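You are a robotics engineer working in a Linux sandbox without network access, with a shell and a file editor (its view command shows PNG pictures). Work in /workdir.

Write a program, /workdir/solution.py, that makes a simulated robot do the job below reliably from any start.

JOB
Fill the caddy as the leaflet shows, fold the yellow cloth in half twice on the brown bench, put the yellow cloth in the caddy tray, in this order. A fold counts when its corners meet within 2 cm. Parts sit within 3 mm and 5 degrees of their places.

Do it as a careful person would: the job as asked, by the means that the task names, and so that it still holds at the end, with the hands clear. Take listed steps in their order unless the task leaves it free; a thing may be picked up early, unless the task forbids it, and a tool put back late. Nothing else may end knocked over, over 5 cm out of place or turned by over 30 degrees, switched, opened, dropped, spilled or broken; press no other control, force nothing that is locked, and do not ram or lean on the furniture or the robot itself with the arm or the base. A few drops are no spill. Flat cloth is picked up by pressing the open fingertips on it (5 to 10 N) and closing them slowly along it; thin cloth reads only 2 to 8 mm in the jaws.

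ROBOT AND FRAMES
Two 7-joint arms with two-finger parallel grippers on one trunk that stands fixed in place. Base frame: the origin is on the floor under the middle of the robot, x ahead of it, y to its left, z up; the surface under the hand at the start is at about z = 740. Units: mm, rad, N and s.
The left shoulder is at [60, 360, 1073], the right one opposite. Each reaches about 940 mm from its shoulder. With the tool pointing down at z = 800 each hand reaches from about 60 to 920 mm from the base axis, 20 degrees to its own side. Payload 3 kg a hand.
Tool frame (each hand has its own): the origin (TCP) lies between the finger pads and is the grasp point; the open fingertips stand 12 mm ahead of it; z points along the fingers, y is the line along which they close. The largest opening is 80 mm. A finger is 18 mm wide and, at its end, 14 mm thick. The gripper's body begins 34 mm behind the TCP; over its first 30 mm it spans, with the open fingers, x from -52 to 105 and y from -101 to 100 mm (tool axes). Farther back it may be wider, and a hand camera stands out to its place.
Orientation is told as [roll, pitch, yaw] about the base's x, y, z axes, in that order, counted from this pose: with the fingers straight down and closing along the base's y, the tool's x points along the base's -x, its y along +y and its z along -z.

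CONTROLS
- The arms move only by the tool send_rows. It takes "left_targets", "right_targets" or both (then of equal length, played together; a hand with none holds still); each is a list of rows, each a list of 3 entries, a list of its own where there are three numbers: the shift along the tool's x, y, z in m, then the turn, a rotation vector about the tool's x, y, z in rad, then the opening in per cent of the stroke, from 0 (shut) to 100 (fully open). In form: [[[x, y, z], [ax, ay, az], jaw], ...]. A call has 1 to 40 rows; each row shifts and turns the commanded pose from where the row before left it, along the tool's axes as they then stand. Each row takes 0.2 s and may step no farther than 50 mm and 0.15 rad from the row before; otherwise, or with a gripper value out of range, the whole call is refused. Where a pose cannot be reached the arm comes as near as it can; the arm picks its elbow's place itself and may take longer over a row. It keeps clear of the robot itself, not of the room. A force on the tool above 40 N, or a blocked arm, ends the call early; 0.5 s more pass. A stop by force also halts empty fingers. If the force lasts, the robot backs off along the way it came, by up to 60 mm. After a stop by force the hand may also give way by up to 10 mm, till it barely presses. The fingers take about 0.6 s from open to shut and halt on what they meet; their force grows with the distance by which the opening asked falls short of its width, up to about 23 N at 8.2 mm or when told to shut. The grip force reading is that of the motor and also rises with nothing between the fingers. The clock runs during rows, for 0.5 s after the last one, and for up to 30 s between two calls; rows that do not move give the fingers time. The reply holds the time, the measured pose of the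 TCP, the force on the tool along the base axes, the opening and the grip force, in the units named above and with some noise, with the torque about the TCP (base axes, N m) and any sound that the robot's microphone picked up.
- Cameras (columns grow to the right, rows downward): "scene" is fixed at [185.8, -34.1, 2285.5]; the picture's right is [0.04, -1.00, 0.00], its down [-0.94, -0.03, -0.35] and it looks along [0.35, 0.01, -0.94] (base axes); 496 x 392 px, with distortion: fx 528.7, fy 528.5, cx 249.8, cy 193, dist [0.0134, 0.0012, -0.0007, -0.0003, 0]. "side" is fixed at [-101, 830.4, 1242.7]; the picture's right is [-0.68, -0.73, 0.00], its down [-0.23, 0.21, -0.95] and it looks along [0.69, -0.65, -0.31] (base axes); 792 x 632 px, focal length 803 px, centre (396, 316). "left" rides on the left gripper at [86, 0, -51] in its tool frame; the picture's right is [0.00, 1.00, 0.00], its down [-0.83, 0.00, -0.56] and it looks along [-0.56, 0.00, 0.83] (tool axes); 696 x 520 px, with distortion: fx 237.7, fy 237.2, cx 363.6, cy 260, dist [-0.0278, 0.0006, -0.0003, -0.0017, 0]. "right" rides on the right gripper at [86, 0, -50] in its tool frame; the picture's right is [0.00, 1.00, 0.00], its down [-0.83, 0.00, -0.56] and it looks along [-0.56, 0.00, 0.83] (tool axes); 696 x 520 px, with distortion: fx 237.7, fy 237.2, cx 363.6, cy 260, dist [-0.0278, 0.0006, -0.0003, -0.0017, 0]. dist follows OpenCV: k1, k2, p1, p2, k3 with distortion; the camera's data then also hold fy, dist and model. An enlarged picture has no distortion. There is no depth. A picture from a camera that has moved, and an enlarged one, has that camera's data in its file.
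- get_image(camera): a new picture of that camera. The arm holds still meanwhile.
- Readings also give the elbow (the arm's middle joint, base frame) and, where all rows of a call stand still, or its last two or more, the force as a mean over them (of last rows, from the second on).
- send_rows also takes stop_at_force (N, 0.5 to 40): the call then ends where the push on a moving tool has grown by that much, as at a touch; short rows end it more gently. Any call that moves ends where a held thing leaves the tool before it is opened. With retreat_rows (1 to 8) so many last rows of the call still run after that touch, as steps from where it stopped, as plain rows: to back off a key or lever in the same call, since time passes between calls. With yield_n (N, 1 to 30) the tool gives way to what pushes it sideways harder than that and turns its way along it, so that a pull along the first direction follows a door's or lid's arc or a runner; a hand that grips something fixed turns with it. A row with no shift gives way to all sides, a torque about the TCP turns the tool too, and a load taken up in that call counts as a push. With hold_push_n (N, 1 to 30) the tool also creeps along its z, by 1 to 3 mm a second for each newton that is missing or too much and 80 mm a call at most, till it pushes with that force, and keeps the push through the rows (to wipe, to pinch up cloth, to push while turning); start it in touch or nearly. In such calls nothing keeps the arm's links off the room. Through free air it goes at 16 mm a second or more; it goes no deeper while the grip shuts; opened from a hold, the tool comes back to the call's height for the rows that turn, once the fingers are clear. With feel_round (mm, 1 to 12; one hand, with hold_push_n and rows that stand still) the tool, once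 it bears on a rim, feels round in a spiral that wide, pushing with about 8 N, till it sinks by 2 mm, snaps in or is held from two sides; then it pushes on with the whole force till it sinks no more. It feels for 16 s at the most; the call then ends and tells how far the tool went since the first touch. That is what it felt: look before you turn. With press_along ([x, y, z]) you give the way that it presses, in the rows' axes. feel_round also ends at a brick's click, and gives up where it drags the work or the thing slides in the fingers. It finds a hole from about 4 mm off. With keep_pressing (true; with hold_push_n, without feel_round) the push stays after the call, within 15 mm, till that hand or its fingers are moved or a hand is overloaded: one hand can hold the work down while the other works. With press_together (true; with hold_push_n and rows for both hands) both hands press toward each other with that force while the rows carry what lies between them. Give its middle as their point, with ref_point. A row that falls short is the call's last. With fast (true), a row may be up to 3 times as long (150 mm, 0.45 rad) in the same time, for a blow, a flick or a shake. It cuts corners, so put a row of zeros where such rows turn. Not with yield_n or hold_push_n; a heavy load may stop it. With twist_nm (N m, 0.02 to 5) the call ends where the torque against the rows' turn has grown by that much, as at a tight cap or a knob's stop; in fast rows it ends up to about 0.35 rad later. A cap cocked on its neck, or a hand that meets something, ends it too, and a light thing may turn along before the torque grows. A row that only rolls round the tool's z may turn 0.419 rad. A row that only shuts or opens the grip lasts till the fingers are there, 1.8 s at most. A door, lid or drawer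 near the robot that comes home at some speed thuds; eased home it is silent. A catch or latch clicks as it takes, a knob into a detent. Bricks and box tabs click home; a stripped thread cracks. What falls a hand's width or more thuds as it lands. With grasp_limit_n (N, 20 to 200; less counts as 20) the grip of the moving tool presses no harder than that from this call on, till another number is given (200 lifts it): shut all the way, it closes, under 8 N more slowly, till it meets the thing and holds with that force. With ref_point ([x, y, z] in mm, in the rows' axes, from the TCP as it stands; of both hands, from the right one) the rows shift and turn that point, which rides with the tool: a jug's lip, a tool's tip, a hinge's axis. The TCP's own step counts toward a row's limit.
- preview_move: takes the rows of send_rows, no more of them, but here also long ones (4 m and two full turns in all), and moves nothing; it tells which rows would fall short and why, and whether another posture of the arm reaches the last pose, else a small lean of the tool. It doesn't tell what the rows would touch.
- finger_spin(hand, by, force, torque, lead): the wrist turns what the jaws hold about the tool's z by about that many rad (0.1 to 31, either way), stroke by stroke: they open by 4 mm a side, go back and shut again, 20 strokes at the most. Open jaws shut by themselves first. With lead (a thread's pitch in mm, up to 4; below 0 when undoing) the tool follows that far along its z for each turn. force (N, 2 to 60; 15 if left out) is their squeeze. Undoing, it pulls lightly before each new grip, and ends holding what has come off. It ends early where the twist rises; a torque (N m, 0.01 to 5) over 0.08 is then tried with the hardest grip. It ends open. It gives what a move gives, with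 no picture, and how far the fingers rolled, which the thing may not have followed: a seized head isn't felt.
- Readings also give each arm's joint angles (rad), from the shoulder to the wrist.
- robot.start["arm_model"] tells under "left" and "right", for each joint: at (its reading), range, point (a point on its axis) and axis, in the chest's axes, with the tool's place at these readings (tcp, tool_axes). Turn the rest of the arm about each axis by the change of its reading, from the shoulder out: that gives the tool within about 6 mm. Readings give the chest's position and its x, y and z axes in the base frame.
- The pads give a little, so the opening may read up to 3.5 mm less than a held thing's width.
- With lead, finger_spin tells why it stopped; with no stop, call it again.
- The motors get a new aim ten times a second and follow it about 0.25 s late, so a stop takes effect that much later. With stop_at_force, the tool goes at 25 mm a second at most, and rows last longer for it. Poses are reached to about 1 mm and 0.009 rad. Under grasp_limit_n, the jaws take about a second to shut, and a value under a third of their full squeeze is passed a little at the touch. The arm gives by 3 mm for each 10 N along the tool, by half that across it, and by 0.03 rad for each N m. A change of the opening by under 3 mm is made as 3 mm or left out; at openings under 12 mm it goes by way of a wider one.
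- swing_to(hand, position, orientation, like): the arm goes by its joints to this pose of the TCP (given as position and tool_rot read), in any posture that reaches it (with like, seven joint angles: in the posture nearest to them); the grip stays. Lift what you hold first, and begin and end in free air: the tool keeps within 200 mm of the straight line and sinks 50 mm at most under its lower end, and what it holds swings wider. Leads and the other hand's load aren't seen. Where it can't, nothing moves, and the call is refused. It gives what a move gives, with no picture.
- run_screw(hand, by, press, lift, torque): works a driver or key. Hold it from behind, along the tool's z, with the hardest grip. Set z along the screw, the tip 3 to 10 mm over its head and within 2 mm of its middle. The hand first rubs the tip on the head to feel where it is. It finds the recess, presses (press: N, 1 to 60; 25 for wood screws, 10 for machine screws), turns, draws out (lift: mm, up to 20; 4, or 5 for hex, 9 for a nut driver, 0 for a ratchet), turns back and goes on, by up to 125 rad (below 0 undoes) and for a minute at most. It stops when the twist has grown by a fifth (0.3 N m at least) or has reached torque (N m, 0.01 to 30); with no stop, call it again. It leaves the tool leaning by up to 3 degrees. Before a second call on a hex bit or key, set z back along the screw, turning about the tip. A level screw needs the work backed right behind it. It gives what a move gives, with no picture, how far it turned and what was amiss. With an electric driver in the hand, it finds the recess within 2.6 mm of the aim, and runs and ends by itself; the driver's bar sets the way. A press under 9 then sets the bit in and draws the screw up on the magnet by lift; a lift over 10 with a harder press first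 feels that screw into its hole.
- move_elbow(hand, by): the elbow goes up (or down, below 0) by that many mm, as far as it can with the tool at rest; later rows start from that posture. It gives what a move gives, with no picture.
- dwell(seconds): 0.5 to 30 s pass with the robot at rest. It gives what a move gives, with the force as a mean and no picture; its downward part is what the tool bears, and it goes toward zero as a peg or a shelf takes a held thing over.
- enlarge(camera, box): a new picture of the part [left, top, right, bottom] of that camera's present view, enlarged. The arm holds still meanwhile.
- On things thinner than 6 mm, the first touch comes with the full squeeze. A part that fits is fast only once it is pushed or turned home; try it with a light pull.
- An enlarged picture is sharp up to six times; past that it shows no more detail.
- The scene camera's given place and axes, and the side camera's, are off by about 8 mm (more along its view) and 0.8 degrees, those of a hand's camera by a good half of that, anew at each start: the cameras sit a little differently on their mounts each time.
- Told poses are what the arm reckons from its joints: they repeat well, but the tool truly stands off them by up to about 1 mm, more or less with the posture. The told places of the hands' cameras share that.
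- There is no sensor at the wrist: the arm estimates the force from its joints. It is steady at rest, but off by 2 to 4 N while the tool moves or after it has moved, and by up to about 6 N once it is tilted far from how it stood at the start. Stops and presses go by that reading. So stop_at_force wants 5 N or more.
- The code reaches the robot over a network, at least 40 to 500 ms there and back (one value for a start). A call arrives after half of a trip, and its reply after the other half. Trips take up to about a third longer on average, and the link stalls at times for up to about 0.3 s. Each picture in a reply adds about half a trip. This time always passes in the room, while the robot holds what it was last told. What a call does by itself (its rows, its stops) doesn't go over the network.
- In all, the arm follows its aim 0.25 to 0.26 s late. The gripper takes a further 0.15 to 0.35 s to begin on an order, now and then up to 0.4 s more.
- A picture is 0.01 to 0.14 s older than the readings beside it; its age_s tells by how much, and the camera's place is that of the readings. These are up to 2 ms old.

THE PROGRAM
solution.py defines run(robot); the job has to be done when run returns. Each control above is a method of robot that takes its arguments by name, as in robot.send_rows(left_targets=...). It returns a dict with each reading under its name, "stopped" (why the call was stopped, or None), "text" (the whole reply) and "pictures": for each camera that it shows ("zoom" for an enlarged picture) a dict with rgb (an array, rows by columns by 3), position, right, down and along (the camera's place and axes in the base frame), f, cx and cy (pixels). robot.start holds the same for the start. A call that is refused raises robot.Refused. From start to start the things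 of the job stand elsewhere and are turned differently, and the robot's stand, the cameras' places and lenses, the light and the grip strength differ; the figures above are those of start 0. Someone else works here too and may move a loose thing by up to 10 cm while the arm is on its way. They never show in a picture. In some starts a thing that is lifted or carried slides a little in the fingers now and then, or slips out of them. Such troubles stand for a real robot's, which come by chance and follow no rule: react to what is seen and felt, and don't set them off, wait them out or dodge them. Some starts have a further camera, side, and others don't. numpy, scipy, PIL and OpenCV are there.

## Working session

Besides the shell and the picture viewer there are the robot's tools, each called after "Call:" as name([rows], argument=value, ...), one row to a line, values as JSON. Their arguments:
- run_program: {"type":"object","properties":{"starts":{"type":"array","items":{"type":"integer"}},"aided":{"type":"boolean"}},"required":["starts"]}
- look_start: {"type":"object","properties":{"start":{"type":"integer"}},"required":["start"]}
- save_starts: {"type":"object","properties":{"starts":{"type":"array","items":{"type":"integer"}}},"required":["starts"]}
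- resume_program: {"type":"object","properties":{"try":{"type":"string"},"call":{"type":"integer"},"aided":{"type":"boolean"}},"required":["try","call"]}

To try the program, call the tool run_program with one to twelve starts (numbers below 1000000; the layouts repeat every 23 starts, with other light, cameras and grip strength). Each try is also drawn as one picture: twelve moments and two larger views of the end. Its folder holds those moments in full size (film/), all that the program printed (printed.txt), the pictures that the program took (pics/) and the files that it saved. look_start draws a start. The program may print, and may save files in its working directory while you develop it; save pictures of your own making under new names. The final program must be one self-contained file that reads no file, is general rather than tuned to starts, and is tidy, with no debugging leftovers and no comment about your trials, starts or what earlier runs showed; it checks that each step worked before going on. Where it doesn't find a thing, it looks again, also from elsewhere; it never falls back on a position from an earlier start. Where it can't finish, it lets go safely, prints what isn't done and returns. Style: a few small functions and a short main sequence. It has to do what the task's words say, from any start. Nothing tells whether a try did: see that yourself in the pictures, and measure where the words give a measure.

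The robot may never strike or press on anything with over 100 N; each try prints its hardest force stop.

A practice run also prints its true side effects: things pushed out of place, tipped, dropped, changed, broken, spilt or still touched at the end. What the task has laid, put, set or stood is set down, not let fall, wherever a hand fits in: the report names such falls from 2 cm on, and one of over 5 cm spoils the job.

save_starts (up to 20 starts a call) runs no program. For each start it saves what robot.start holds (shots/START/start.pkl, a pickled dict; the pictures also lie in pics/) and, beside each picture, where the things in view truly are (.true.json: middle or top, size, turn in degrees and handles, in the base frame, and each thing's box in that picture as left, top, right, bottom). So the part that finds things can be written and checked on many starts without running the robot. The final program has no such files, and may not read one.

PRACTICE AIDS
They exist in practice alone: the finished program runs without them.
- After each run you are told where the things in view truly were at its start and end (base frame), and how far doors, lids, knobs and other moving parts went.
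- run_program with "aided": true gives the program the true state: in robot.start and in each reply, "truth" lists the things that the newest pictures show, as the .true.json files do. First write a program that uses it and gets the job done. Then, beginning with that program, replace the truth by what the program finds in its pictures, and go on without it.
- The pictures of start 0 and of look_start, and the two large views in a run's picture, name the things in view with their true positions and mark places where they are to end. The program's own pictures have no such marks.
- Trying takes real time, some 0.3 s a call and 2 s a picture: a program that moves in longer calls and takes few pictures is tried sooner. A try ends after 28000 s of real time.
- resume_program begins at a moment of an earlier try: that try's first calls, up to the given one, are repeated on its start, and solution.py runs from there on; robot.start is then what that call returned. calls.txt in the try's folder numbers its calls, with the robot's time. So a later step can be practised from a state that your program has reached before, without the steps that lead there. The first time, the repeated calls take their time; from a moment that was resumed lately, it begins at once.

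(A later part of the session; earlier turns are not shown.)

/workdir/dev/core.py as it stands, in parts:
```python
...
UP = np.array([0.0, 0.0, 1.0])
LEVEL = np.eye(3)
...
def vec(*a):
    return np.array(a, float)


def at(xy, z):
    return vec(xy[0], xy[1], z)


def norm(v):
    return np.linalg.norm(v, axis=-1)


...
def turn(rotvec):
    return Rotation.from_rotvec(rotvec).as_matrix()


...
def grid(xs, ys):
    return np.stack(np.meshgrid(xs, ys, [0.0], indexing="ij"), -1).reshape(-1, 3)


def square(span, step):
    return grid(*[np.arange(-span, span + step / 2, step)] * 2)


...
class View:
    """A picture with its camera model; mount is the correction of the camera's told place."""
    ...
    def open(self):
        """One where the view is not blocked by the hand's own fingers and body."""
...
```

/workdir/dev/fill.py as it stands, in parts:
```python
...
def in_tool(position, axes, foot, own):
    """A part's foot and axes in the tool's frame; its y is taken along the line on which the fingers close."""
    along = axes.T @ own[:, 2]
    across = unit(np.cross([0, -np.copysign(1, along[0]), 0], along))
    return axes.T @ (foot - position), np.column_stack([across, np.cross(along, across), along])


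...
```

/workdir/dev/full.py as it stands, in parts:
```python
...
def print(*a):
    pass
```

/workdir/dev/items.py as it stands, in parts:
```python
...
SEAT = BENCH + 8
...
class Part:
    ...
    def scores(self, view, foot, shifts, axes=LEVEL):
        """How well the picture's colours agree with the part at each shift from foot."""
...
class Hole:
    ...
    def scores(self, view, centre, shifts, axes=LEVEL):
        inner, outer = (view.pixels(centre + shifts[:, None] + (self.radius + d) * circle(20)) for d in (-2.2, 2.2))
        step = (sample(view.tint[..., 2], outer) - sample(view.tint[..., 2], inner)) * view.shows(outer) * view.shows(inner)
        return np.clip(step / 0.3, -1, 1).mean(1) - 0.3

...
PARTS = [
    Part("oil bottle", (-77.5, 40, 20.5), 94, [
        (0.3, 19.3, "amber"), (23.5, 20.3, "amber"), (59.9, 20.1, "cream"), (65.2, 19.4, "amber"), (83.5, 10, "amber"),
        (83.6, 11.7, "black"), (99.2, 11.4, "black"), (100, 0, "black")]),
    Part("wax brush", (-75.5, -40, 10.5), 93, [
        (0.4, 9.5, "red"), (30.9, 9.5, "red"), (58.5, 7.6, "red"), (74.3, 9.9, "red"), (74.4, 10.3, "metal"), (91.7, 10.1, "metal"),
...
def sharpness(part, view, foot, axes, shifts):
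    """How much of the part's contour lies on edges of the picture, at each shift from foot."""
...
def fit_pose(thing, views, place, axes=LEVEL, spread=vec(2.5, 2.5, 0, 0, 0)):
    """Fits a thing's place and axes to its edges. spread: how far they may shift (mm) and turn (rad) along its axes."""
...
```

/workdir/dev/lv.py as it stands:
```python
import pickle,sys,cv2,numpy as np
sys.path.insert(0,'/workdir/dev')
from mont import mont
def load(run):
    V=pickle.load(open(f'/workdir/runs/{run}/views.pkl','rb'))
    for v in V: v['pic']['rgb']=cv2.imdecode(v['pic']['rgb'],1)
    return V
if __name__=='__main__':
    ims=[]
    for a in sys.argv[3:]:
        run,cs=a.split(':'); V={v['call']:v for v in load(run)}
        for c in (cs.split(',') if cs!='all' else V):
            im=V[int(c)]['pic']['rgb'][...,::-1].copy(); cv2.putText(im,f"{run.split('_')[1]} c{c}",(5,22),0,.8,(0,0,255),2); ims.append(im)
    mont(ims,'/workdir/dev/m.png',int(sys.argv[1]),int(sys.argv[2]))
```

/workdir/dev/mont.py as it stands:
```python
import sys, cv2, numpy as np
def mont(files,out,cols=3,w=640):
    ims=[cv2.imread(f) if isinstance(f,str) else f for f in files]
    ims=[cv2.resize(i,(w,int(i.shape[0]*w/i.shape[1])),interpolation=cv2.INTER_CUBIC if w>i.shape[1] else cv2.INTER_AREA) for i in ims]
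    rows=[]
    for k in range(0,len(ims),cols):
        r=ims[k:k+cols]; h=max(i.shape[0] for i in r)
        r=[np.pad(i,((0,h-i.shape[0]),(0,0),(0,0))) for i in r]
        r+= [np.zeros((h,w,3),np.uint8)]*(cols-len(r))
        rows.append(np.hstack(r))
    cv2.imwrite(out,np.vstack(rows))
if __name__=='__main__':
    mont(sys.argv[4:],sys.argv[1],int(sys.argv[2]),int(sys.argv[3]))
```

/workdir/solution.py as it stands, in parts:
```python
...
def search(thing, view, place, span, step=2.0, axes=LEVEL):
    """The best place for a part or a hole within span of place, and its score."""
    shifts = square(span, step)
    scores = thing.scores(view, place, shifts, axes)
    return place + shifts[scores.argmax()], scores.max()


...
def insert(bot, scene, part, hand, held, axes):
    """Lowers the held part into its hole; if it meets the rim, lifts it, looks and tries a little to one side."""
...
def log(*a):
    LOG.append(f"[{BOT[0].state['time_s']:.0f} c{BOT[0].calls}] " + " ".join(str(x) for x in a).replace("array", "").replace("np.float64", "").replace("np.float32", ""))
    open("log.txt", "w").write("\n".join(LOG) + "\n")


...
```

```bash
cd /workdir; for s in 94 97 96; do echo "== $s"; awk '/PLAN wax brush/{f=1} /PLAN touch/{f=0} f' runs/071_start$s/log.txt | grep -v "\] stock\|\] lift\|^ " | sed -e 's/^\[[0-9]* //' -e 's/  */ /g' -e 's/, / /g' | cut -c1-210 | head -42; done
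```

```text
== 94
c59] PLAN wax brush 15.5 left 93 [([-4. 8.]) ([-27. 8.])] [655.59 60. 740. ]
c61] spot wax brush [727.23 313.64 740. ] 0.275 TRUE [727.0 313.0 800.0] tilt 0 z [740.0 861.0]
c63] located [727.19 313.95 740.27] 0.92 TRUE [727.0 313.0 800.0] tilt 0 z [740.0 861.0]
c65] located [727.27 313.9 739.93] 0.88 TRUE [727.0 313.0 800.0] tilt 0 z [740.0 861.0]
c67] gripped 20.3 [ 0.13 0.3 93.17] [-2.8 -2.6 2.8] TRUE [727.0 314.0 801.0] tilt 1 z [740.0 861.0]
c67] carry 0 [[727 314 879] [708 246 879] [689 179 879] [670 111 879]]
c69] slide 0.6 [-0.28 0.8 0.39] [-0.02 0.57] [656.46 59.98 780.73] TRUE [656.0 59.0 841.0] tilt 0 z [781.0 902.0]
c70] near [-0.49 -0.11 0.44] ['TRUE [654.0 59.0 822.0] tilt 0 z [761.0 882.0]']
c71] near [-0.18 0.26 0.14] ['TRUE [655.0 59.0 814.0] tilt 0 z [754.0 875.0]']
c72] near [ 0.33 0.08 -0.06] ['TRUE [656.0 59.0 809.0] tilt 0 z [749.0 870.0]']
c73] stand TRUE [655.0 59.0 801.0] tilt 0 z [740.0 861.0]
c75] left TRUE [655.0 59.0 800.0] tilt 0 z [740.0 861.0]
c75] PLAN wax brush 14.8 right 93 [([35. -0.]) ([-55. -0.])] [ 655.66 -410.69 748. ]
c77] spot wax brush [655.59 58. 740. ] 0.311 TRUE [655.0 59.0 800.0] tilt 0 z [740.0 861.0]
c79] located [655.34 58.51 740.8 ] 0.88 TRUE [655.0 59.0 800.0] tilt 0 z [740.0 861.0]
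c81] located [655.26 58.52 740.68] 0.84 TRUE [655.0 59.0 800.0] tilt 0 z [740.0 861.0]
c83] gripped 20.3 [ 0.54 0.18 93.12] [ 0. -0.2 0.5] TRUE [656.0 59.0 801.0] tilt 0 z [740.0 861.0]
c83] carry 0 [[656 59 879] [656 -23 879] [656 -105 879] [656 -186 879] [656 -268 994] [656 -350 995]]
c85] slide 0.56 [-6.82 0.29 -8.86] [ 7.49 -0.46] [ 659.48 -417.39 800.43] TRUE [656.0 -412.0 869.0] tilt 0 z [809.0 930.0]
c87] near [-0.74 0.94 0.51] ['TRUE [657.0 -413.0 854.0] tilt 8 z [792.0 916.0]']
c88] near [ 1.16 0.14 -0.69] ['TRUE [657.0 -414.0 845.0] tilt 7 z [783.0 907.0]']
c89] near [-0.5 -0.54 0.42] ['TRUE [656.0 -413.0 842.0] tilt 8 z [779.0 904.0]']
c90] INSERT wax brush (0 0) 9.6 [ 655.44 -410.51 767.97] [ 0.2 -0.3 1.2] TRUE [657.0 -413.0 827.0] tilt 8 z [765.0 890.0]
c92] left TRUE [460.0 -813.0 11.0] tilt 89 z [-2.0 24.0]
c93] seated 0.03
c93] TROUBLE the wax brush is not seen in its hole 79.6 34.3 TRUE [455.0 -840.0 11.0] tilt 89 z [-6.0 28.0]
c95] TROUBLE TRUE [448.0 -940.0 11.0] tilt 89 z [-6.0 28.0]
c107] SCAN wax brush 0.04 [ 664. -347.8 796.7] [-113. 43.] TRUE [448.0 -940.0 11.0] tilt 89 z [-6.0 28.0]
c111] SCAN wax brush 0.0 [ 654.9 -409.7 809.4] [-133. 5.] TRUE [448.0 -940.0 11.0] tilt 89 z [-6.0 28.0]
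c115] SCAN wax brush 0.0 [ 657.2 -409. 810.3] [-136. 2.] TRUE [448.0 -940.0 11.0] tilt 89 z [-6.0 28.0]
c127] SCAN wax brush 0.05 [ 662.1 -350. 802.5] [-114. 41.] TRUE [448.0 -940.0 11.0] tilt 89 z [-6.0 28.0]
c131] SCAN wax brush -0.0 [ 655.2 -410.4 812.5] [-134. 5.] TRUE [448.0 -940.0 11.0] tilt 89 z [-6.0 28.0]
c135] SCAN wax brush -0.0 [ 657.7 -409.5 807.9] [-128. 4.] TRUE [448.0 -940.0 11.0] tilt 89 z [-6.0 28.0]
c138] real 336
== 97
c51] PLAN wax brush 10.0 left 93 [([ 13. -12.]) ([-37. -12.])] [653.57 -80. 740. ]
c53] spot wax brush [750.62 148.9 740. ] 0.313 TRUE [752.0 148.0 800.0] tilt 0 z [740.0 861.0]
c55] located [750.21 149.69 741.05] 0.9 TRUE [752.0 148.0 800.0] tilt 0 z [740.0 861.0]
c57] located [750.2 149.59 740.8 ] 0.82 TRUE [752.0 148.0 800.0] tilt 0 z [740.0 861.0]
c59] gripped 20.8 [ 0.3 -0.29 94.2 ] [-0.7 -0.8 0.9] TRUE [752.0 149.0 801.0] tilt 0 z [740.0 861.0]
c59] carry 0 [[750 149 997] [619 88 880] [619 27 880] [619 -34 880]]
c61] slide 0.72 [ 0.16 0.36 -0.32] [ 0.16 -0.35] [653.26 -79.62 780.17] TRUE [655.0 -81.0 840.0] tilt 0 z [780.0 901.0]
c62] near [ 0.53 -0.31 -0.43] ['TRUE [654.0 -82.0 821.0] tilt 0 z [760.0 881.0]']
c63] near [-0.15 0.07 1.18] ['TRUE [655.0 -81.0 815.0] tilt 0 z [755.0 876.0]']
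c64] near [-0.11 -0.15 -0.52] ['TRUE [655.0 -81.0 809.0] tilt 0 z [748.0 869.0]']
c65] stand TRUE [655.0 -81.0 801.0] tilt 0 z [740.0 861.0]
c67] left TRUE [655.0 -80.0 800.0] tilt 0 z [740.0 861.0]
c67] PLAN wax brush 15.3 right 93 [([25. -0.]) ([-54. -0.])] [ 655.59 -509.21 748. ]
c69] spot wax brush [656.57 -80. 740. ] 0.26 TRUE [655.0 -80.0 800.0] tilt 0 z [740.0 861.0]
c71] located [655.92 -79.37 742.82] 0.87 TRUE [655.0 -80.0 800.0] tilt 0 z [740.0 861.0]
c73] located [655.95 -79.39 741.91] 0.74 TRUE [655.0 -80.0 800.0] tilt 0 z [740.0 861.0]
c75] gripped 20.6 [-0.25 -0.21 92.99] [0.2 1.1 1.7] TRUE [655.0 -81.0 801.0] tilt 0 z [740.0 861.0]
c75] carry 0 [[656 -80 879] [656 -158 879] [656 -236 879] [656 -314 923] [656 -392 995] [656 -470 995]]
c77] slide 0.62 [ -0.05 -1.76 -40.46] [0.19 1.23] [ 655.41 -508.12 767.84] TRUE [654.0 -510.0 867.0] tilt 0 z [806.0 928.0]
c79] near [ 0.51 -0.74 0.01] ['TRUE [656.0 -510.0 884.0] tilt 2 z [823.0 945.0]']
c80] near [0.78 0.88 0.9 ] ['TRUE [657.0 -509.0 877.0] tilt 1 z [817.0 938.0]']
c81] near [-0.81 -0.43 -0.39] ['TRUE [655.0 -509.0 871.0] tilt 2 z [810.0 932.0]']
c82] INSERT wax brush (0 0) 22.0 [ 655.95 -508.98 768.54] [-0.3 1.2 0.4] TRUE [656.0 -509.0 846.0] tilt 1 z [785.0 906.0]
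c84] left TRUE [510.0 -673.0 108.0] tilt 31 z [50.0 166.0]
c85] seated 0.04
c85] TROUBLE the wax brush is not seen in its hole 79.8 33.6 TRUE [541.0 -733.0 87.0] tilt 43 z [34.0 139.0]
c87] TROUBLE TRUE [524.0 -772.0 11.0] tilt 89 z [-6.0 28.0]
c99] SCAN wax brush 0.02 [712.6 117.5 772. ] [-120. 71.] TRUE [524.0 -772.0 11.0] tilt 89 z [-6.0 28.0]
c103] SCAN wax brush 0.03 [700.2 112.8 792.7] [112. 30.] TRUE [524.0 -772.0 11.0] tilt 89 z [-6.0 28.0]
c115] SCAN wax brush 0.02 [691.9 106.8 798.4] [161. 16.] TRUE [524.0 -772.0 11.0] tilt 89 z [-6.0 28.0]
c119] SCAN wax brush 0.02 [698.6 111.6 796.9] [92. 39.] TRUE [524.0 -772.0 11.0] tilt 89 z [-6.0 28.0]
c122] real 285
== 96
c51] PLAN wax brush 15.1 right 93 [([39. -0.]) ([-54. -0.])] [ 655.41 -509.63 748. ]
c53] spot wax brush [642.73 115.83 740. ] 0.314 TRUE [642.0 116.0 800.0] tilt 0 z [740.0 861.0]
c55] located [642.42 116.29 741.47] 0.87 TRUE [642.0 116.0 800.0] tilt 0 z [740.0 861.0]
c57] located [642.41 116.31 741.64] 0.79 TRUE [642.0 116.0 800.0] tilt 0 z [740.0 861.0]
c59] gripped 20.6 [ 0.19 0.49 92.66] [ 0.3 -0.3 1.6] TRUE [642.0 116.0 800.0] tilt 0 z [740.0 861.0]
c59] carry 0 [[643 117 879] [644 33 879] [646 -50 879] [648 -134 879] [650 -217 879] [652 -301 906] [654 -385 995] [655 -468 995]]
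c61] slide 0.57 [-4.77 -1.68 -9.8 ] [ 7.02 -0.12] [ 655.79 -514.1 797.94] TRUE [652.0 -511.0 867.0] tilt 0 z [806.0 928.0]
c63] near [-0.71 0.99 0.25] ['TRUE [657.0 -513.0 854.0] tilt 7 z [792.0 916.0]']
c64] near [ 0.08 -0.18 -0.1 ] ['TRUE [657.0 -513.0 846.0] tilt 7 z [784.0 908.0]']
c65] near [0.25 0. 0.25] ['TRUE [657.0 -514.0 842.0] tilt 7 z [780.0 904.0]']
c66] INSERT wax brush (0 0) 9.7 [ 655.76 -509.58 768.3 ] [0.7 0.1 1.4] TRUE [657.0 -514.0 827.0] tilt 7 z [765.0 889.0]
c68] left TRUE [664.0 -523.0 816.0] tilt 17 z [753.0 878.0]
c69] seated 0.18
```

```bash
cd /workdir; python dev/lv.py 3 540 071_start94:85,69 071_start97:77,61 071_start96:61,69; grep -h "\] slide" runs/071*/log.txt runs/069*/log.txt runs/067*/log.txt | awk '{print $4}' | sort -n | tr '\n' ' ' | cut -c1-600
```

```text
0.48 0.52 0.54 0.56 0.56 0.57 0.57 0.57 0.57 0.57 0.57 0.58 0.58 0.58 0.58 0.58 0.58 0.58 0.58 0.59 0.59 0.59 0.6 0.6 0.6 0.6 0.6 0.6 0.6 0.6 0.6 0.6 0.6 0.61 0.61 0.61 0.61 0.61 0.61 0.61 0.61 0.61 0.61 0.62 0.62 0.62 0.62 0.62 0.62 0.62 0.62 0.62 0.62 0.62 0.62 0.62 0.62 0.62 0.63 0.63 0.63 0.63 0.63 0.63 0.63 0.63 0.63 0.63 0.63 0.63 0.64 0.64 0.64 0.64 0.64 0.64 0.64 0.64 0.64 0.64 0.64 0.64 0.64 0.64 0.64 0.64 0.64 0.64 0.64 0.64 0.64 0.64 0.64 0.64 0.64 0.65 0.65 0.65 0.65 0.65 0.65 0.65 0.65 0.65 0.65 0.65 0.65 0.65 0.65 0.65 0.65 0.65 0.65 0.65 0.65 0.65 0.65 0.65 0.65 0.65 0.66 0.66 0
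```

View /workdir/dev/m.png

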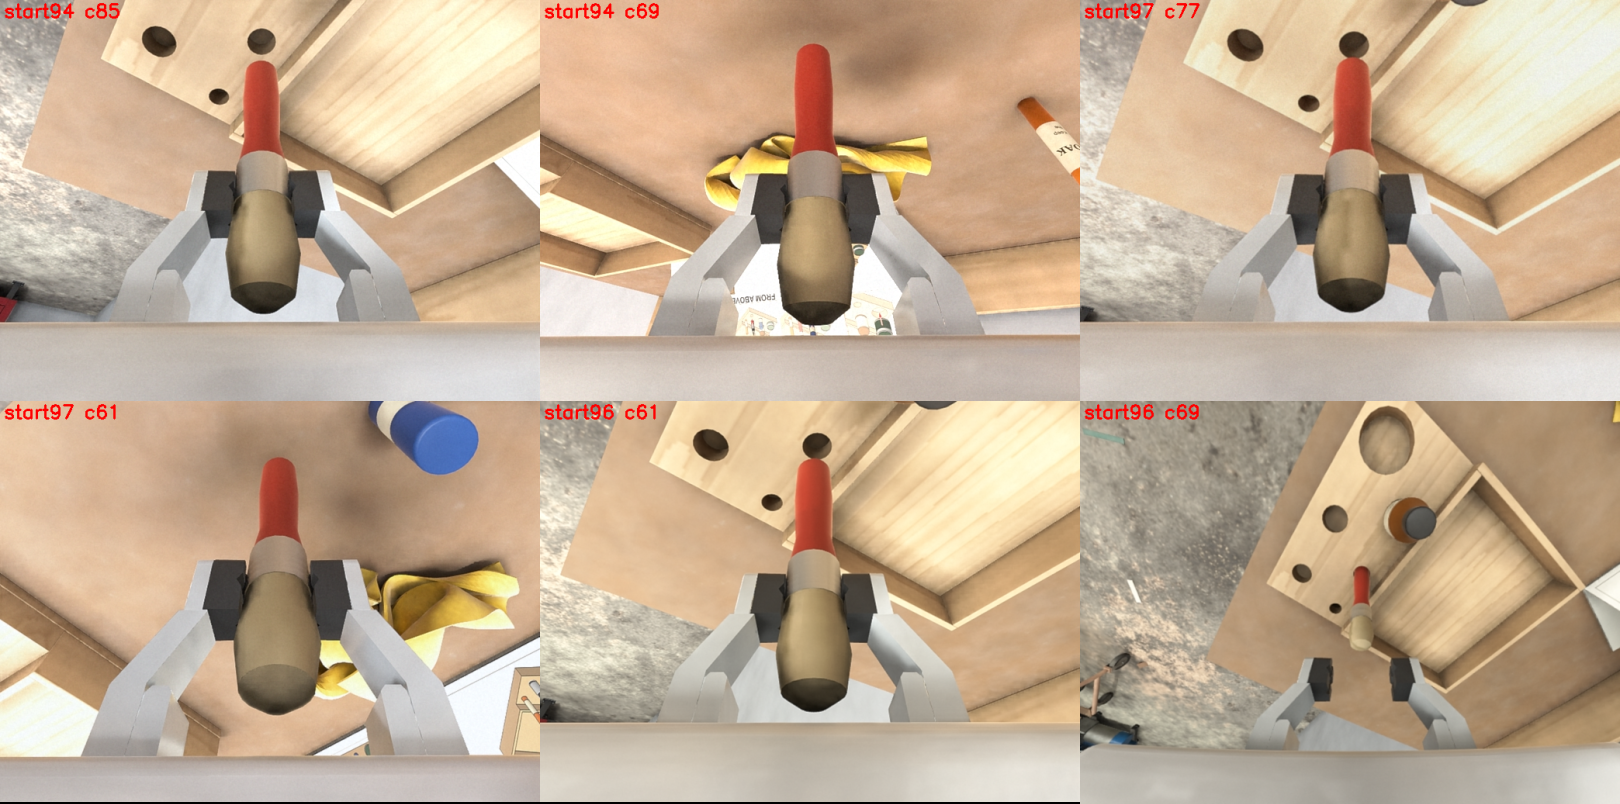

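```bash
cd /workdir/dev; grep -l "\] slide 0" ../runs/*/log.txt | sed 's/.*runs\/\([0-9]*\)_.*/\1/' | uniq -c | tr '\n' ' '; echo; python - <<'E'
import pickle
V=pickle.load(open('/workdir/runs/071_start94/views.pkl','rb'))
v=[v for v in V if v['call']==85][0]
print([t for t in v['truth'] if 'brush' in t['name']])
E
grep -h "INSERT" ../runs/06[5-9]*/log.txt ../runs/07*/log.txt | sed -e 's/^\[[^]]*\] INSERT //' | python -c "
import sys,re,collections
D=collections.defaultdict(list)
for l in sys.stdin:
    m=re.match(r'(.*?) \((.*?)\) (-?[\d.]+)',l); D[m.group(1)].append(float(m.group(3)))
for k,v in D.items(): print(k,sorted(v)[:9],sorted(v)[len(v)//2],sorted(v)[-4:])
"; for f in ../runs/06[5-9]*/log.txt ../runs/07*/log.txt; do grep -h "INSERT\|\] seated" $f; done | sed -e 's/^\[[^]]*\] //' | python -c "
import sys,re,collections
D=collections.defaultdict(list)
for l in sys.stdin:
    if l.startswith('INSERT'): k=re.match(r'INSERT (.*?) \(',l).group(1)
    else: D[k].append(float(l.split()[1]))
for k,v in D.items(): print(k,sorted(v)[:9],sorted(v)[len(v)//2])
"
```

```text
      6 007      12 064      12 065      12 067      12 069      12 071 
[{'name': 'round wax brush', 'centre': [656.0, -412.0, 869.0], 'size': [23.0, 23.0, 121.0], 'yaw': 169.0, 'tilt': 0, 'foot_top_z': [809.0, 930.0]}]
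oil bottle [1.0, 15.2, 18.3, 18.4, 18.7, 18.7, 18.7, 18.7, 18.8] 19.0 [20.3, 20.3, 20.5, 20.8]
wax brush [0.8, 9.6, 9.7, 18.2, 18.2, 18.5, 18.6, 18.7, 18.8] 19.2 [21.9, 22.0, 22.1, 23.0]
touch-up pen [0.6, 18.1, 18.2, 18.4, 18.4, 18.5, 18.6, 18.6, 18.7] 19.3 [19.8, 19.8, 19.9, 21.1]
filler stick [-5.4, 0.2, 0.4, 0.5, 15.6, 16.9, 18.5, 18.6, 18.6] 19.1 [19.7, 19.7, 19.8, 19.9]
wax tin [-0.1, 0.4, 0.4, 0.4, 0.4, 0.5, 0.6, 0.7, 0.8] 11.6 [13.2, 13.5, 13.6, 14.5]
graphite puffer [0.3, 1.3, 1.7, 6.0, 6.4, 9.4, 10.0, 13.2, 14.1] 19.6 [20.2, 20.2, 21.1, 21.7]
oil bottle [0.56, 0.63, 0.63, 0.63, 0.65, 0.65, 0.69, 0.69, 0.7] 0.76
wax brush [-0.0, 0.03, 0.03, 0.04, 0.18, 0.24, 0.28, 0.29, 0.29] 0.37
touch-up pen [0.37, 0.38, 0.45, 0.46, 0.46, 0.47, 0.51, 0.54, 0.55] 0.62
filler stick [0.53, 0.56, 0.61, 0.61, 0.64, 0.64, 0.64, 0.66, 0.66] 0.71
wax tin [0.6, 0.61, 0.61, 0.63, 0.64, 0.65, 0.65, 0.65, 0.66] 0.69
graphite puffer [0.43, 0.55, 0.59, 0.61, 0.62, 0.62, 0.63, 0.63, 0.65] 0.72
```

```bash
cd /workdir/dev; cp ../solution.py /tmp/sol071.py; cat > k1.py <<'E'
"""collect held views"""
import glob,re,pickle,sys,numpy as np
sys.path.insert(0,'/workdir')
out=[]
for r in sorted(glob.glob('/workdir/runs/06[4579]_*')+glob.glob('/workdir/runs/07[1-9]_*')+glob.glob('/workdir/runs/08*_*')):
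    try: L=open(r+'/log.txt').read().split('\n'); V={v['call']:v for v in pickle.load(open(r+'/views.pkl','rb'))}
    except Exception as e: continue
    name=None
    for l in L:
        m=re.search(r'\] PLAN (.*?) -?\d',l)
        if m: name=m.group(1)
        m=re.search(r' c(\d+)\] slide ([\d.]+) \[(.*?)\] \[(.*?)\] \[(.*?)\] TRUE \[(.*?)\] tilt (\d+)',l)
        if m:
            a=[np.array(x.replace(',',' ').split(),float) for x in m.groups()[2:6]]
            out.append(dict(run=r[14:],call=int(m.group(1)),name=name,score=float(m.group(2)),delta=a[0],lean=a[1],foot=a[2],centre=a[3],tilt=int(m.group(7)),v=V[int(m.group(1))]))
pickle.dump(out,open('/tmp/held.pkl','wb')); print(len(out))
E
python k1.py; python - <<'E'
import pickle,numpy as np,sys
sys.path.insert(0,'/workdir')
import solution as S
H={p.name:p.height for p in S.PARTS}
np.set_printoptions(suppress=True,precision=1)
D=pickle.load(open('/tmp/held.pkl','rb'))
for d in D:
    if d['tilt']>45: continue
    ez=d['foot'][2]+H[d['name']]/2-d['centre'][2]
    if abs(ez)>2.5 or abs(d['lean']).max()>2 or d['tilt']>1 or abs(d['delta'][2])>3:
        print(d['run'],d['call'],d['name'],d['score'],d['delta'],d['lean'],'true tilt',d['tilt'],'z err',round(ez,1))
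E
```

```text
509
064_start18 26 oil bottle 0.79 [-0.1 -0.7 -8.3] [-0.   0.2] true tilt 0 z err 0.4
064_start18 95 filler stick 0.68 [ -1.4   1.5 -29.6] [ 5.  -0.5] true tilt 3 z err -2.1
064_start2 171 wax tin 0.68 [-0.   0.3  0.2] [-0.3  0. ] true tilt 2 z err -0.4
064_start3 183 graphite puffer 0.66 [-0.5 -0.6 -3.7] [ 0.1 -0.2] true tilt 0 z err 1.0
064_start59 117 wax tin 0.66 [-0.2 -0.  -0.2] [0.1 0.1] true tilt 2 z err 0.3
064_start64 61 touch-up pen 0.67 [  1.2  -0.9 -17. ] [-0.1  0. ] true tilt 1 z err 1.2
064_start7 186 wax tin 0.38 [  0.3  -2.4 -25.4] [-0.  -0.3] true tilt 1 z err -24.8
065_start1 73 wax brush 0.47 [ 5.5 -0.6  0.4] [-2.7 -0.1] true tilt 3 z err 0.9
065_start13 114 oil bottle 0.67 [ 0.   0.6 -3.8] [ 0.1 -0. ] true tilt 0 z err 0.8
065_start13 196 wax brush 0.34 [ 0.6 -5.3  6.3] [0.3 4.3] true tilt 4 z err 0.9
065_start13 284 touch-up pen 0.64 [4.  1.5 0.4] [-1.7  0.2] true tilt 3 z err 0.3
065_start15 162 touch-up pen 0.75 [ 0.1  0.7 -0.2] [-0.2 -1.3] true tilt 2 z err 0.3
065_start18 52 oil bottle 0.74 [-0.5  0.1 -5. ] [0.2 0.3] true tilt 0 z err 1.1
065_start20 73 wax brush 0.62 [-6.8  1.6 -3.7] [ 3.8 -1.4] true tilt 4 z err 0.6
065_start20 203 touch-up pen 0.59 [ 1.2  0.6 -0.7] [-0.2 -1. ] true tilt 1 z err 3.3
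065_start20 280 filler stick 0.81 [ -3.4   0.6 -24.7] [-1.3 -0.5] true tilt 1 z err 4.8
065_start20 287 filler stick 0.81 [ 0.6  0.1 -1.3] [ 0.3 -0.1] true tilt 3 z err 3.5
065_start3 162 wax tin 0.61 [ 1.4  0.  -1.7] [-2.6 -0.1] true tilt 0 z err -0.6
065_start3 371 graphite puffer 0.58 [ -1.2  -1.4 -27. ] [-0.1 -0. ] true tilt 5 z err -21.3
065_start4 101 wax brush 0.61 [ -2.8   0.2 -36.8] [-0.6  0.6] true tilt 0 z err -36.2
067_start71 135 filler stick 0.64 [2.5 1.  0.9] [-2.1  0.6] true tilt 2 z err 0.9
067_start73 61 wax brush 0.61 [  2.4   0.4 -36. ] [ 0.9 -0. ] true tilt 0 z err -34.7
067_start73 117 wax brush 0.59 [ -2.4   1.3 -38. ] [ 0.4 -1.7] true tilt 0 z err -36.9
067_start74 27 oil bottle 0.71 [ 0.8 -0.7 -4.9] [-0.3 -0.1] true tilt 0 z err 0.0
067_start74 137 wax tin 0.67 [-0.2  0.   0. ] [ 0.6 -0.1] true tilt 2 z err -0.0
067_start74 144 wax tin 0.66 [ 0.3 -0.3 -0. ] [-0.3 -0.1] true tilt 2 z err 0.4
067_start76 115 wax tin 0.48 [  1.3   2.2 -27.1] [-3.  -0.1] true tilt 1 z err -26.1
067_start87 28 oil bottle 0.72 [ 1.6 -1.2 -3.2] [-0.9  0.2] true tilt 0 z err 0.1
067_start87 47 wax brush 0.7 [ 6.8  0.1 -4.6] [-3.9 -0.4] true tilt 3 z err 1.5
067_start87 66 touch-up pen 0.74 [ -1.5   1.4 -20.7] [ 1.  -0.2] true tilt 1 z err 0.6
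069_start80 75 oil bottle 0.73 [ 0.2 -1.6 -5.7] [-0.2  0.2] true tilt 1 z err 0.1
069_start83 100 wax tin 0.62 [-1.5  1.2 -1.1] [2.2 0.1] true tilt 0 z err 0.2
069_start89 61 wax brush 0.6 [ -0.9   0.5 -38.5] [ 0.1 -0.6] true tilt 0 z err -37.6
069_start89 147 wax tin 0.61 [ 4.7  0.5 -0.7] [-2.5  0.1] true tilt 0 z err -0.3
069_start90 134 graphite puffer 0.62 [ -1.2   0.7 -26.2] [ 1.6 -0.7] true tilt 0 z err -26.3
069_start91 61 wax brush 0.7 [ 4.1 -0.8 -3.5] [-2.6  0.1] true tilt 2 z err 0.6
069_start92 169 graphite puffer 0.62 [ -0.9   4.4 -25.9] [ 1.2 -2.3] true tilt 0 z err -24.6
071_start100 45 wax brush 0.58 [ 7.1  2.9 -3.5] [-4.3 -1.2] true tilt 4 z err 1.9
071_start110 66 touch-up pen 0.57 [  0.5   0.9 -39.3] [-0.2  0.6] true tilt 1 z err -37.9
071_start93 64 touch-up pen 0.74 [ 0.2 -0.1  1.2] [0.4 0.3] true tilt 0 z err 2.7
071_start94 85 wax brush 0.56 [-6.8  0.3 -8.9] [ 7.5 -0.5] true tilt 0 z err -7.9
071_start96 61 wax brush 0.57 [-4.8 -1.7 -9.8] [ 7.  -0.1] true tilt 0 z err -8.4
071_start96 107 wax tin 0.67 [0.2 0.  0.3] [0.2 0.1] true tilt 2 z err -0.3
071_start97 77 wax brush 0.62 [ -0.1  -1.8 -40.5] [0.2 1.2] true tilt 0 z err -38.5
071_start99 147 wax tin 0.52 [  0.9   0.4 -24. ] [-2. -0.] true tilt 2 z err -22.6
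```

```bash
cd /workdir/dev; cat > k2.py <<'E'
import pickle,numpy as np,sys,cv2,time
sys.path.insert(0,'/tmp')
from sol071 import *
import sol071 as S
from multiprocessing import Pool
np.set_printoptions(suppress=True,precision=1)
P={p.name:p for p in PARTS}
D=[d for d in pickle.load(open('/tmp/held.pkl','rb')) if d['tilt']<45]
def setup(d,mask=True):
    v=d['v']; pic=dict(v['pic']); pic['rgb']=cv2.imdecode(pic['rgb'],1)
    view=View(pic,v['mount'],v['hand'],v['tool'] if mask else None)
    pos,rot,gap=v['tool']; axes=rot@in_tool(pos,rot,d['foot'],LEVEL)[1]
    return view,pos,d['foot']-axes@d['delta'],axes
def est(d,mode):
    part=P[d['name']]; view,pos,foot,axes=setup(d,False)
    slides = (grid([0], [-1, 0, 1]) @ axes.T - np.arange(-12, 40, 0.6)[:, None, None] * axes[:, 2]).reshape(-1, 3)
    found=[]
    for pitch in np.radians(np.arange(-12, 12.1, 0.75)):
        turned = axes @ turn([0, pitch, 0])
        place = pos + turned @ axes.T @ (foot - pos)
        e=sharpness(part, view, place, turned, slides); c=part.scores(view,place,slides,turned)
        found.append((pitch,place,turned,e,c))
    out={}
    for name,f in dict(A=lambda e,c,p:e-0.5*abs(p),B=lambda e,c,p:e+0.3*c-0.5*abs(p)).items():
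        sc,place,turned,e,c=max(((f(e,c,p).max(),place+slides[f(e,c,p).argmax()],turned,e[f(e,c,p).argmax()],c[f(e,c,p).argmax()]) for p,place,turned,e,c in found),key=first)
        far=max(np.where(norm(pl+slides-place)>8,f(e,c,p),-9).max() for p,pl,t,e,c in found)
        mv=setup(d,True)[0]
        for tag,vw in (('n',view),('m',mv)):
            new=fit_pose(part,[vw],place,turned,vec(0.3,1,2,0.006,0.006))
            out[name+tag]=np.r_[new[0]+part.height/2*new[1][:,2]-d['centre'],np.degrees(np.arccos(new[1][2,2]))-d['tilt'],sc,sc-far,e,c]
    return out
def job(d): return est(d,0)
if __name__=='__main__':
    t=time.time()
    with Pool(2) as p: R=p.map(job,D,8)
    pickle.dump(R,open('/tmp/k2.pkl','wb')); print(time.time()-t)
    for k in R[0]:
        E=np.array([r[k] for r in R]); print(k,'median',np.median(E[:,:4],0),'p95',np.percentile(abs(E[:,:4]),95,axis=0),'margin p1,p5',np.percentile(E[:,5],[1,5])*100)
        for d,e in zip(D,E):
            if abs(e[2])>3.2 or abs(e[3])>2.6 or abs(e[:2]).max()>4: print('   ',d['run'],d['call'],d['name'],e[:4],(e[4:]*100).round())
E
OMP_NUM_THREADS=1 timeout 560 python k2.py
```

```text
(no output)
```

```bash
cd /workdir/dev; OMP_NUM_THREADS=1 OPENBLAS_NUM_THREADS=1 timeout 100 python - <<'E'
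import time,cProfile,pstats
from k2 import *
t=time.time(); print(job(D[0])); print(time.time()-t)
E
```

```text
(no output)
```

```bash
cd /workdir/dev; sed -i 's/^import sol071 as S/from builtins import print/' k2.py; OMP_NUM_THREADS=1 timeout 560 python k2.py
```

```text
78.50014472007751
An median [-0.6  0.3  0.8  0.3] p95 [2.1 2.1 1.9 1.9] margin p1,p5 [ 5.1 10. ]
    064_start0 172 graphite puffer [ 0.3 -0.6 -0.2  4.1] [88. 12. 92.  8.]
    064_start3 183 graphite puffer [-1.  -0.5  0.9  3. ] [93. 20. 96.  3.]
    064_start3 190 graphite puffer [-0.9 -0.4  1.   2.9] [89. 11. 92.  8.]
    064_start7 186 wax tin [-3.2 -1.7  5.   0.1] [57.  8. 59. 17.]
    065_start10 316 graphite puffer [ 0.3  0.7 -0.6  3.1] [ 82.   8.  86. -11.]
    065_start10 332 graphite puffer [1.5 0.4 0.6 2.9] [ 83.   5.  83. -10.]
    065_start11 461 graphite puffer [-1.1  0.8  0.9  3.7] [90. 14. 93. 12.]
    065_start13 196 wax brush [-0.3  1.9 -8.2  0.2] [58.  1. 59. 22.]
    065_start20 73 wax brush [-6.5  9.1 12.9 -3. ] [70.  1. 72. 31.]
    065_start20 203 touch-up pen [0.1 0.3 3.3 0. ] [88. 19. 88. 15.]
    065_start20 287 filler stick [-5.   0.5  3.8 -2.5] [94. 17. 95. 58.]
    065_start3 371 graphite puffer [-0.3  3.7 18.   3.9] [84.  7. 88. 13.]
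    065_start3 387 graphite puffer [-1.1  0.5  0.2  2.6] [ 87.  18.  88. -11.]
    067_start87 120 graphite puffer [2.  0.1 1.2 3.2] [82. 17. 82.  8.]
    069_start85 182 graphite puffer [0.2 0.6 0.6 2.7] [86. 10. 86.  4.]
    069_start92 169 graphite puffer [-0.2  0.9  1.1  3.2] [82.  6. 83. 20.]
    071_start100 135 graphite puffer [0.7 0.6 0.4 3.3] [83. 15. 84. 26.]
    071_start104 136 graphite puffer [ 2.1 -0.1  0.2  3.8] [87. 20. 87. 19.]
    071_start95 122 graphite puffer [ 0.8  1.2 -0.6  3.3] [93. 23. 97.  1.]
    071_start98 158 graphite puffer [ 0.3 -0.4  0.1  2.9] [89. 13. 93.  2.]
Am median [-0.5  0.3  0.7  0.2] p95 [2.  1.9 1.8 0.9] margin p1,p5 [ 5.1 10. ]
    064_start7 186 wax tin [-2.1 -1.9  8.3  0.4] [57.  8. 59. 17.]
    065_start13 196 wax brush [ 0.   1.2 -8.6  0.4] [58.  1. 59. 22.]
    065_start20 203 touch-up pen [-0.   0.5  3.3  0.1] [88. 19. 88. 15.]
    065_start20 280 filler stick [-6.1  0.9  4.8  0.3] [95. 18. 96. 61.]
    065_start20 287 filler stick [-4.8  0.5  3.5 -2.4] [94. 17. 95. 58.]
    065_start3 371 graphite puffer [-1.2  1.8 18.4  0.1] [84.  7. 88. 13.]
    065_start4 101 wax brush [-1.3  3.   4.7  1.9] [82.  8. 85. 34.]
Bn median [-0.6  0.3  0.8  0.3] p95 [2.1 2.1 1.9 1.9] margin p1,p5 [ 4.7 10.2]
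    064_start0 172 graphite puffer [ 0.3 -0.6 -0.2  4.1] [90. 11. 92.  8.]
    064_start3 183 graphite puffer [-1.  -0.5  0.9  3. ] [94. 16. 96.  3.]
    064_start3 190 graphite puffer [-0.9 -0.4  1.   2.9] [92. 11. 92.  8.]
    064_start7 186 wax tin [-3.7 -1.6  6.7 -0.7] [64.  9. 57. 23.]
    065_start10 316 graphite puffer [ 0.3  0.7 -0.6  3.1] [ 79.   8.  86. -11.]
    065_start11 461 graphite puffer [-1.1  0.8  0.9  4. ] [94.  6. 94. 15.]
    065_start20 73 wax brush [-6.5  9.1 12.9 -3. ] [80.  0. 72. 31.]
    065_start20 203 touch-up pen [0.1 0.3 3.3 0. ] [92. 19. 88. 15.]
    065_start20 287 filler stick [-5.   0.5  3.8 -2.5] [111.  21.  95.  58.]
    065_start3 371 graphite puffer [-3.3  2.6  7.2  6.1] [89.  1. 86. 39.]
    065_start3 387 graphite puffer [-1.1  0.5  0.2  2.6] [ 84.  17.  88. -11.]
    067_start87 120 graphite puffer [2.  0.1 1.2 3.3] [84. 18. 81. 11.]
    069_start85 182 graphite puffer [0.2 0.6 0.6 2.7] [88. 17. 86. 10.]
    069_start92 169 graphite puffer [-0.2  0.9  1.1  3.2] [88.  7. 83. 20.]
    071_start100 135 graphite puffer [0.7 0.6 0.4 3.3] [91. 17. 84. 26.]
    071_start104 136 graphite puffer [ 2.1 -0.1  0.2  3.8] [93. 21. 87. 21.]
    071_start95 122 graphite puffer [ 0.8  1.2 -0.6  3.3] [94. 23. 97.  1.]
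    071_start98 158 graphite puffer [ 0.3 -0.4  0.1  2.9] [89. 12. 93.  2.]
Bm median [-0.5  0.3  0.7  0.2] p95 [2.  1.9 1.8 0.9] margin p1,p5 [ 4.7 10.2]
    064_start7 186 wax tin [-1.7 -0.9  7.7 -1. ] [64.  9. 57. 23.]
    065_start20 203 touch-up pen [-0.   0.5  3.3  0.1] [92. 19. 88. 15.]
    065_start20 280 filler stick [-6.1  0.9  4.8  0.3] [113.  31.  96.  61.]
    065_start20 287 filler stick [-4.8  0.5  3.5 -2.4] [111.  21.  95.  58.]
    065_start3 371 graphite puffer [-4.5  2.4  6.4  7.2] [89.  1. 86. 39.]
    065_start4 101 wax brush [-1.3  3.   4.7  1.9] [92.  8. 85. 34.]
```

```bash
cd /workdir/dev; python lv.py 3 480 064_start7:186 065_start13:196 065_start20:280 065_start3:371 065_start4:101 065_start20:73; cat > k3.py <<'E'
import glob,re,pickle,sys,numpy as np,cv2,collections
sys.path.insert(0,'/tmp')
from sol071 import *
from builtins import print
np.set_printoptions(suppress=True,precision=2,linewidth=200)
P={p.name:p for p in PARTS}; D=collections.defaultdict(list)
for r in sorted(glob.glob('/workdir/runs/06[4579]_*')+glob.glob('/workdir/runs/07[1-9]_*')):
    try: L=open(r+'/log.txt').read().split('\n'); V={v['call']:v for v in pickle.load(open(r+'/views.pkl','rb'))}
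    except Exception as e: continue
    for l in L:
        m=re.search(r'\] INSERT (.*?) \(.*?\) (-?[\d.]+) \[(.*?)\]',l)
        if m: name,hole,depth=m.group(1),np.array(m.group(3).split(),float),m.group(2)
        m=re.search(r' c(\d+)\] seated (-?[\d.]+)',l)
        if m:
            v=V[int(m.group(1))]; pic=dict(v['pic']); pic['rgb']=cv2.imdecode(pic['rgb'],1); view=View(pic,v['mount'],v['hand'],v['tool']); part=P[name]
            t=[t for t in v['truth'] if t['name'].endswith(name.split()[-1])]
            seat=at(hole,SEAT); sh=square(2.5,0.5)
            e=sharpness(part,view,seat,LEVEL,sh); c=part.scores(view,seat,sh)
            up=sharpness(part,view,seat+7*UP,LEVEL,sh).max()
            f,a=fit_pose(part,[view],seat+sh[e.argmax()],LEVEL,vec(1,1,3,.03,.03))
            D[name].append((e.max(),c[e.argmax()],up,f[2]-SEAT,np.degrees(np.arccos(a[2,2])),r[14:],m.group(1),depth,t and (t[0]['tilt'],t[0]['foot_top_z'][0])))
for k,v in D.items():
    v.sort(); a=np.array([x[:5] for x in v]); print(k,'median',np.median(a,0),'max',a.max(0))
    for x in v[:7]: print('    ',np.array(x[:5]),x[5:])
E
OMP_NUM_THREADS=1 python k3.py
```

```text
oil bottle median [0.95 0.75 0.68 0.93 3.52] max [1.   0.8  0.81 2.3  5.93]
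     [0.84 0.72 0.73 0.4  2.57] ('065_start13', '122', '19.0', (0, 748.0))
     [ 0.87  0.72  0.68 -0.65  2.61] ('065_start10', '106', '19.0', (0, 748.0))
     [0.88 0.73 0.74 2.3  3.13] ('065_start1', '35', '19.3', (0, 748.0))
     [0.88 0.77 0.74 0.74 2.73] ('065_start3', '63', '19.2', (0, 748.0))
     [0.88 0.77 0.72 0.04 3.03] ('065_start4', '63', '19.2', (0, 748.0))
     [ 0.9   0.74  0.77 -0.09  2.99] ('065_start11', '107', '19.0', (0, 748.0))
     [0.9  0.74 0.76 1.18 3.67] ('065_start18', '60', '19.4', (0, 748.0))
wax brush median [0.77 0.36 0.57 6.4  4.71] max [ 0.98  0.46  0.68 21.03  7.23]
     [ 0.33 -0.04  0.29 14.86  2.83] ('067_start73', '69', '21.9', (22, 753.0))
     [ 0.34 -0.01  0.5  10.07  4.46] ('071_start97', '85', '22.0', (43, 34.0))
     [ 0.38  0.01  0.45 21.03  5.93] ('071_start94', '93', '9.6', (89, -6.0))
     [ 0.4   0.02  0.47 10.18  1.55] ('065_start4', '109', '21.0', (111, 741.0))
     [0.5  0.11 0.6  8.97 3.93] ('071_start96', '69', '9.7', (17, 753.0))
     [0.67 0.38 0.57 8.66 4.32] ('069_start89', '69', '22.1', (0, 748.0))
     [ 0.67  0.38  0.59 11.77  5.53] ('067_start78', '85', '20.0', (0, 748.0))
touch-up pen median [0.91 0.63 0.6  5.7  5.91] max [0.99 0.86 0.82 8.83 9.94]
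     [0.85 0.8  0.82 2.13 0.87] ('065_start4', '247', '19.7', (0, 748.0))
     [ 0.86  0.63  0.67 -0.18  1.2 ] ('067_start76', '105', '18.2', (0, 748.0))
     [0.87 0.63 0.57 4.25 4.03] ('069_start82', '88', '19.5', (0, 748.0))
     [0.87 0.86 0.7  2.18 1.39] ('071_start100', '88', '19.2', (0, 748.0))
     [0.88 0.59 0.5  3.6  3.93] ('071_start95', '73', '18.5', (0, 748.0))
     [0.88 0.62 0.64 4.33 3.2 ] ('065_start3', '128', '19.3', (0, 748.0))
     [0.88 0.53 0.53 1.4  1.89] ('065_start10', '218', '19.2', (0, 748.0))
filler stick median [1.   0.73 0.68 3.12 7.9 ] max [ 1.    0.79  0.75  5.3  11.97]
     [ 0.98  0.6   0.69 -0.49  0.82] ('065_start10', '278', '19.6', (0, 748.0))
     [0.99 0.71 0.68 0.51 2.26] ('067_start74', '258', '19.1', (0, 748.0))
     [0.99 0.73 0.69 3.36 9.08] ('067_start76', '165', '18.5', (0, 748.0))
     [0.99 0.64 0.69 3.13 8.71] ('067_start77', '132', '19.3', (0, 748.0))
     [0.99 0.69 0.75 3.87 8.32] ('067_start78', '156', '18.6', (0, 748.0))
     [ 0.99  0.67  0.6  -0.3   1.97] ('065_start4', '378', '19.6', (0, 748.0))
     [0.99 0.75 0.66 2.04 9.64] ('071_start110', '110', '19.4', (0, 748.0))
wax tin median [ 0.95  0.67  0.71 -2.83  3.18] max [ 0.99  0.73  0.86 -0.02  7.27]
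     [ 0.92  0.66  0.72 -1.99  1.81] ('065_start11', '284', '12.0', (0, 748.0))
     [ 0.92  0.73  0.81 -2.22  1.69] ('067_start72', '133', '12.0', (0, 748.0))
     [ 0.93  0.64  0.8  -1.07  2.24] ('069_start89', '185', '11.4', (0, 748.0))
     [ 0.93  0.73  0.69 -5.95  2.74] ('071_start110', '92', '12.3', (0, 748.0))
     [ 0.93  0.69  0.66 -1.57  3.2 ] ('065_start4', '344', '11.7', (0, 748.0))
     [ 0.94  0.62  0.7  -9.22  5.98] ('069_start81', '99', '12.6', (0, 748.0))
     [ 0.94  0.64  0.66 -3.87  3.25] ('067_start78', '138', '11.2', (0, 748.0))
graphite puffer median [0.94 0.71 0.6  0.99 0.91] max [0.97 0.8  0.75 2.58 3.42]
     [ 0.88  0.67  0.57 -0.07  1.19] ('065_start11', '469', '18.7', (0, 748.0))
     [0.91 0.57 0.55 1.52 1.41] ('065_start15', '328', '19.7', (0, 748.0))
     [0.92 0.64 0.68 0.9  0.19] ('069_start84', '176', '19.5', (0, 748.0))
     [0.93 0.65 0.75 2.47 0.47] ('069_start89', '300', '19.2', (0, 748.0))
     [0.93 0.76 0.62 0.95 0.35] ('069_start92', '177', '21.7', (0, 748.0))
     [0.93 0.74 0.54 0.19 0.33] ('071_start110', '145', '18.7', (0, 748.0))
     [0.93 0.77 0.6  0.85 0.33] ('069_start81', '175', '20.1', (0, 748.0))
```

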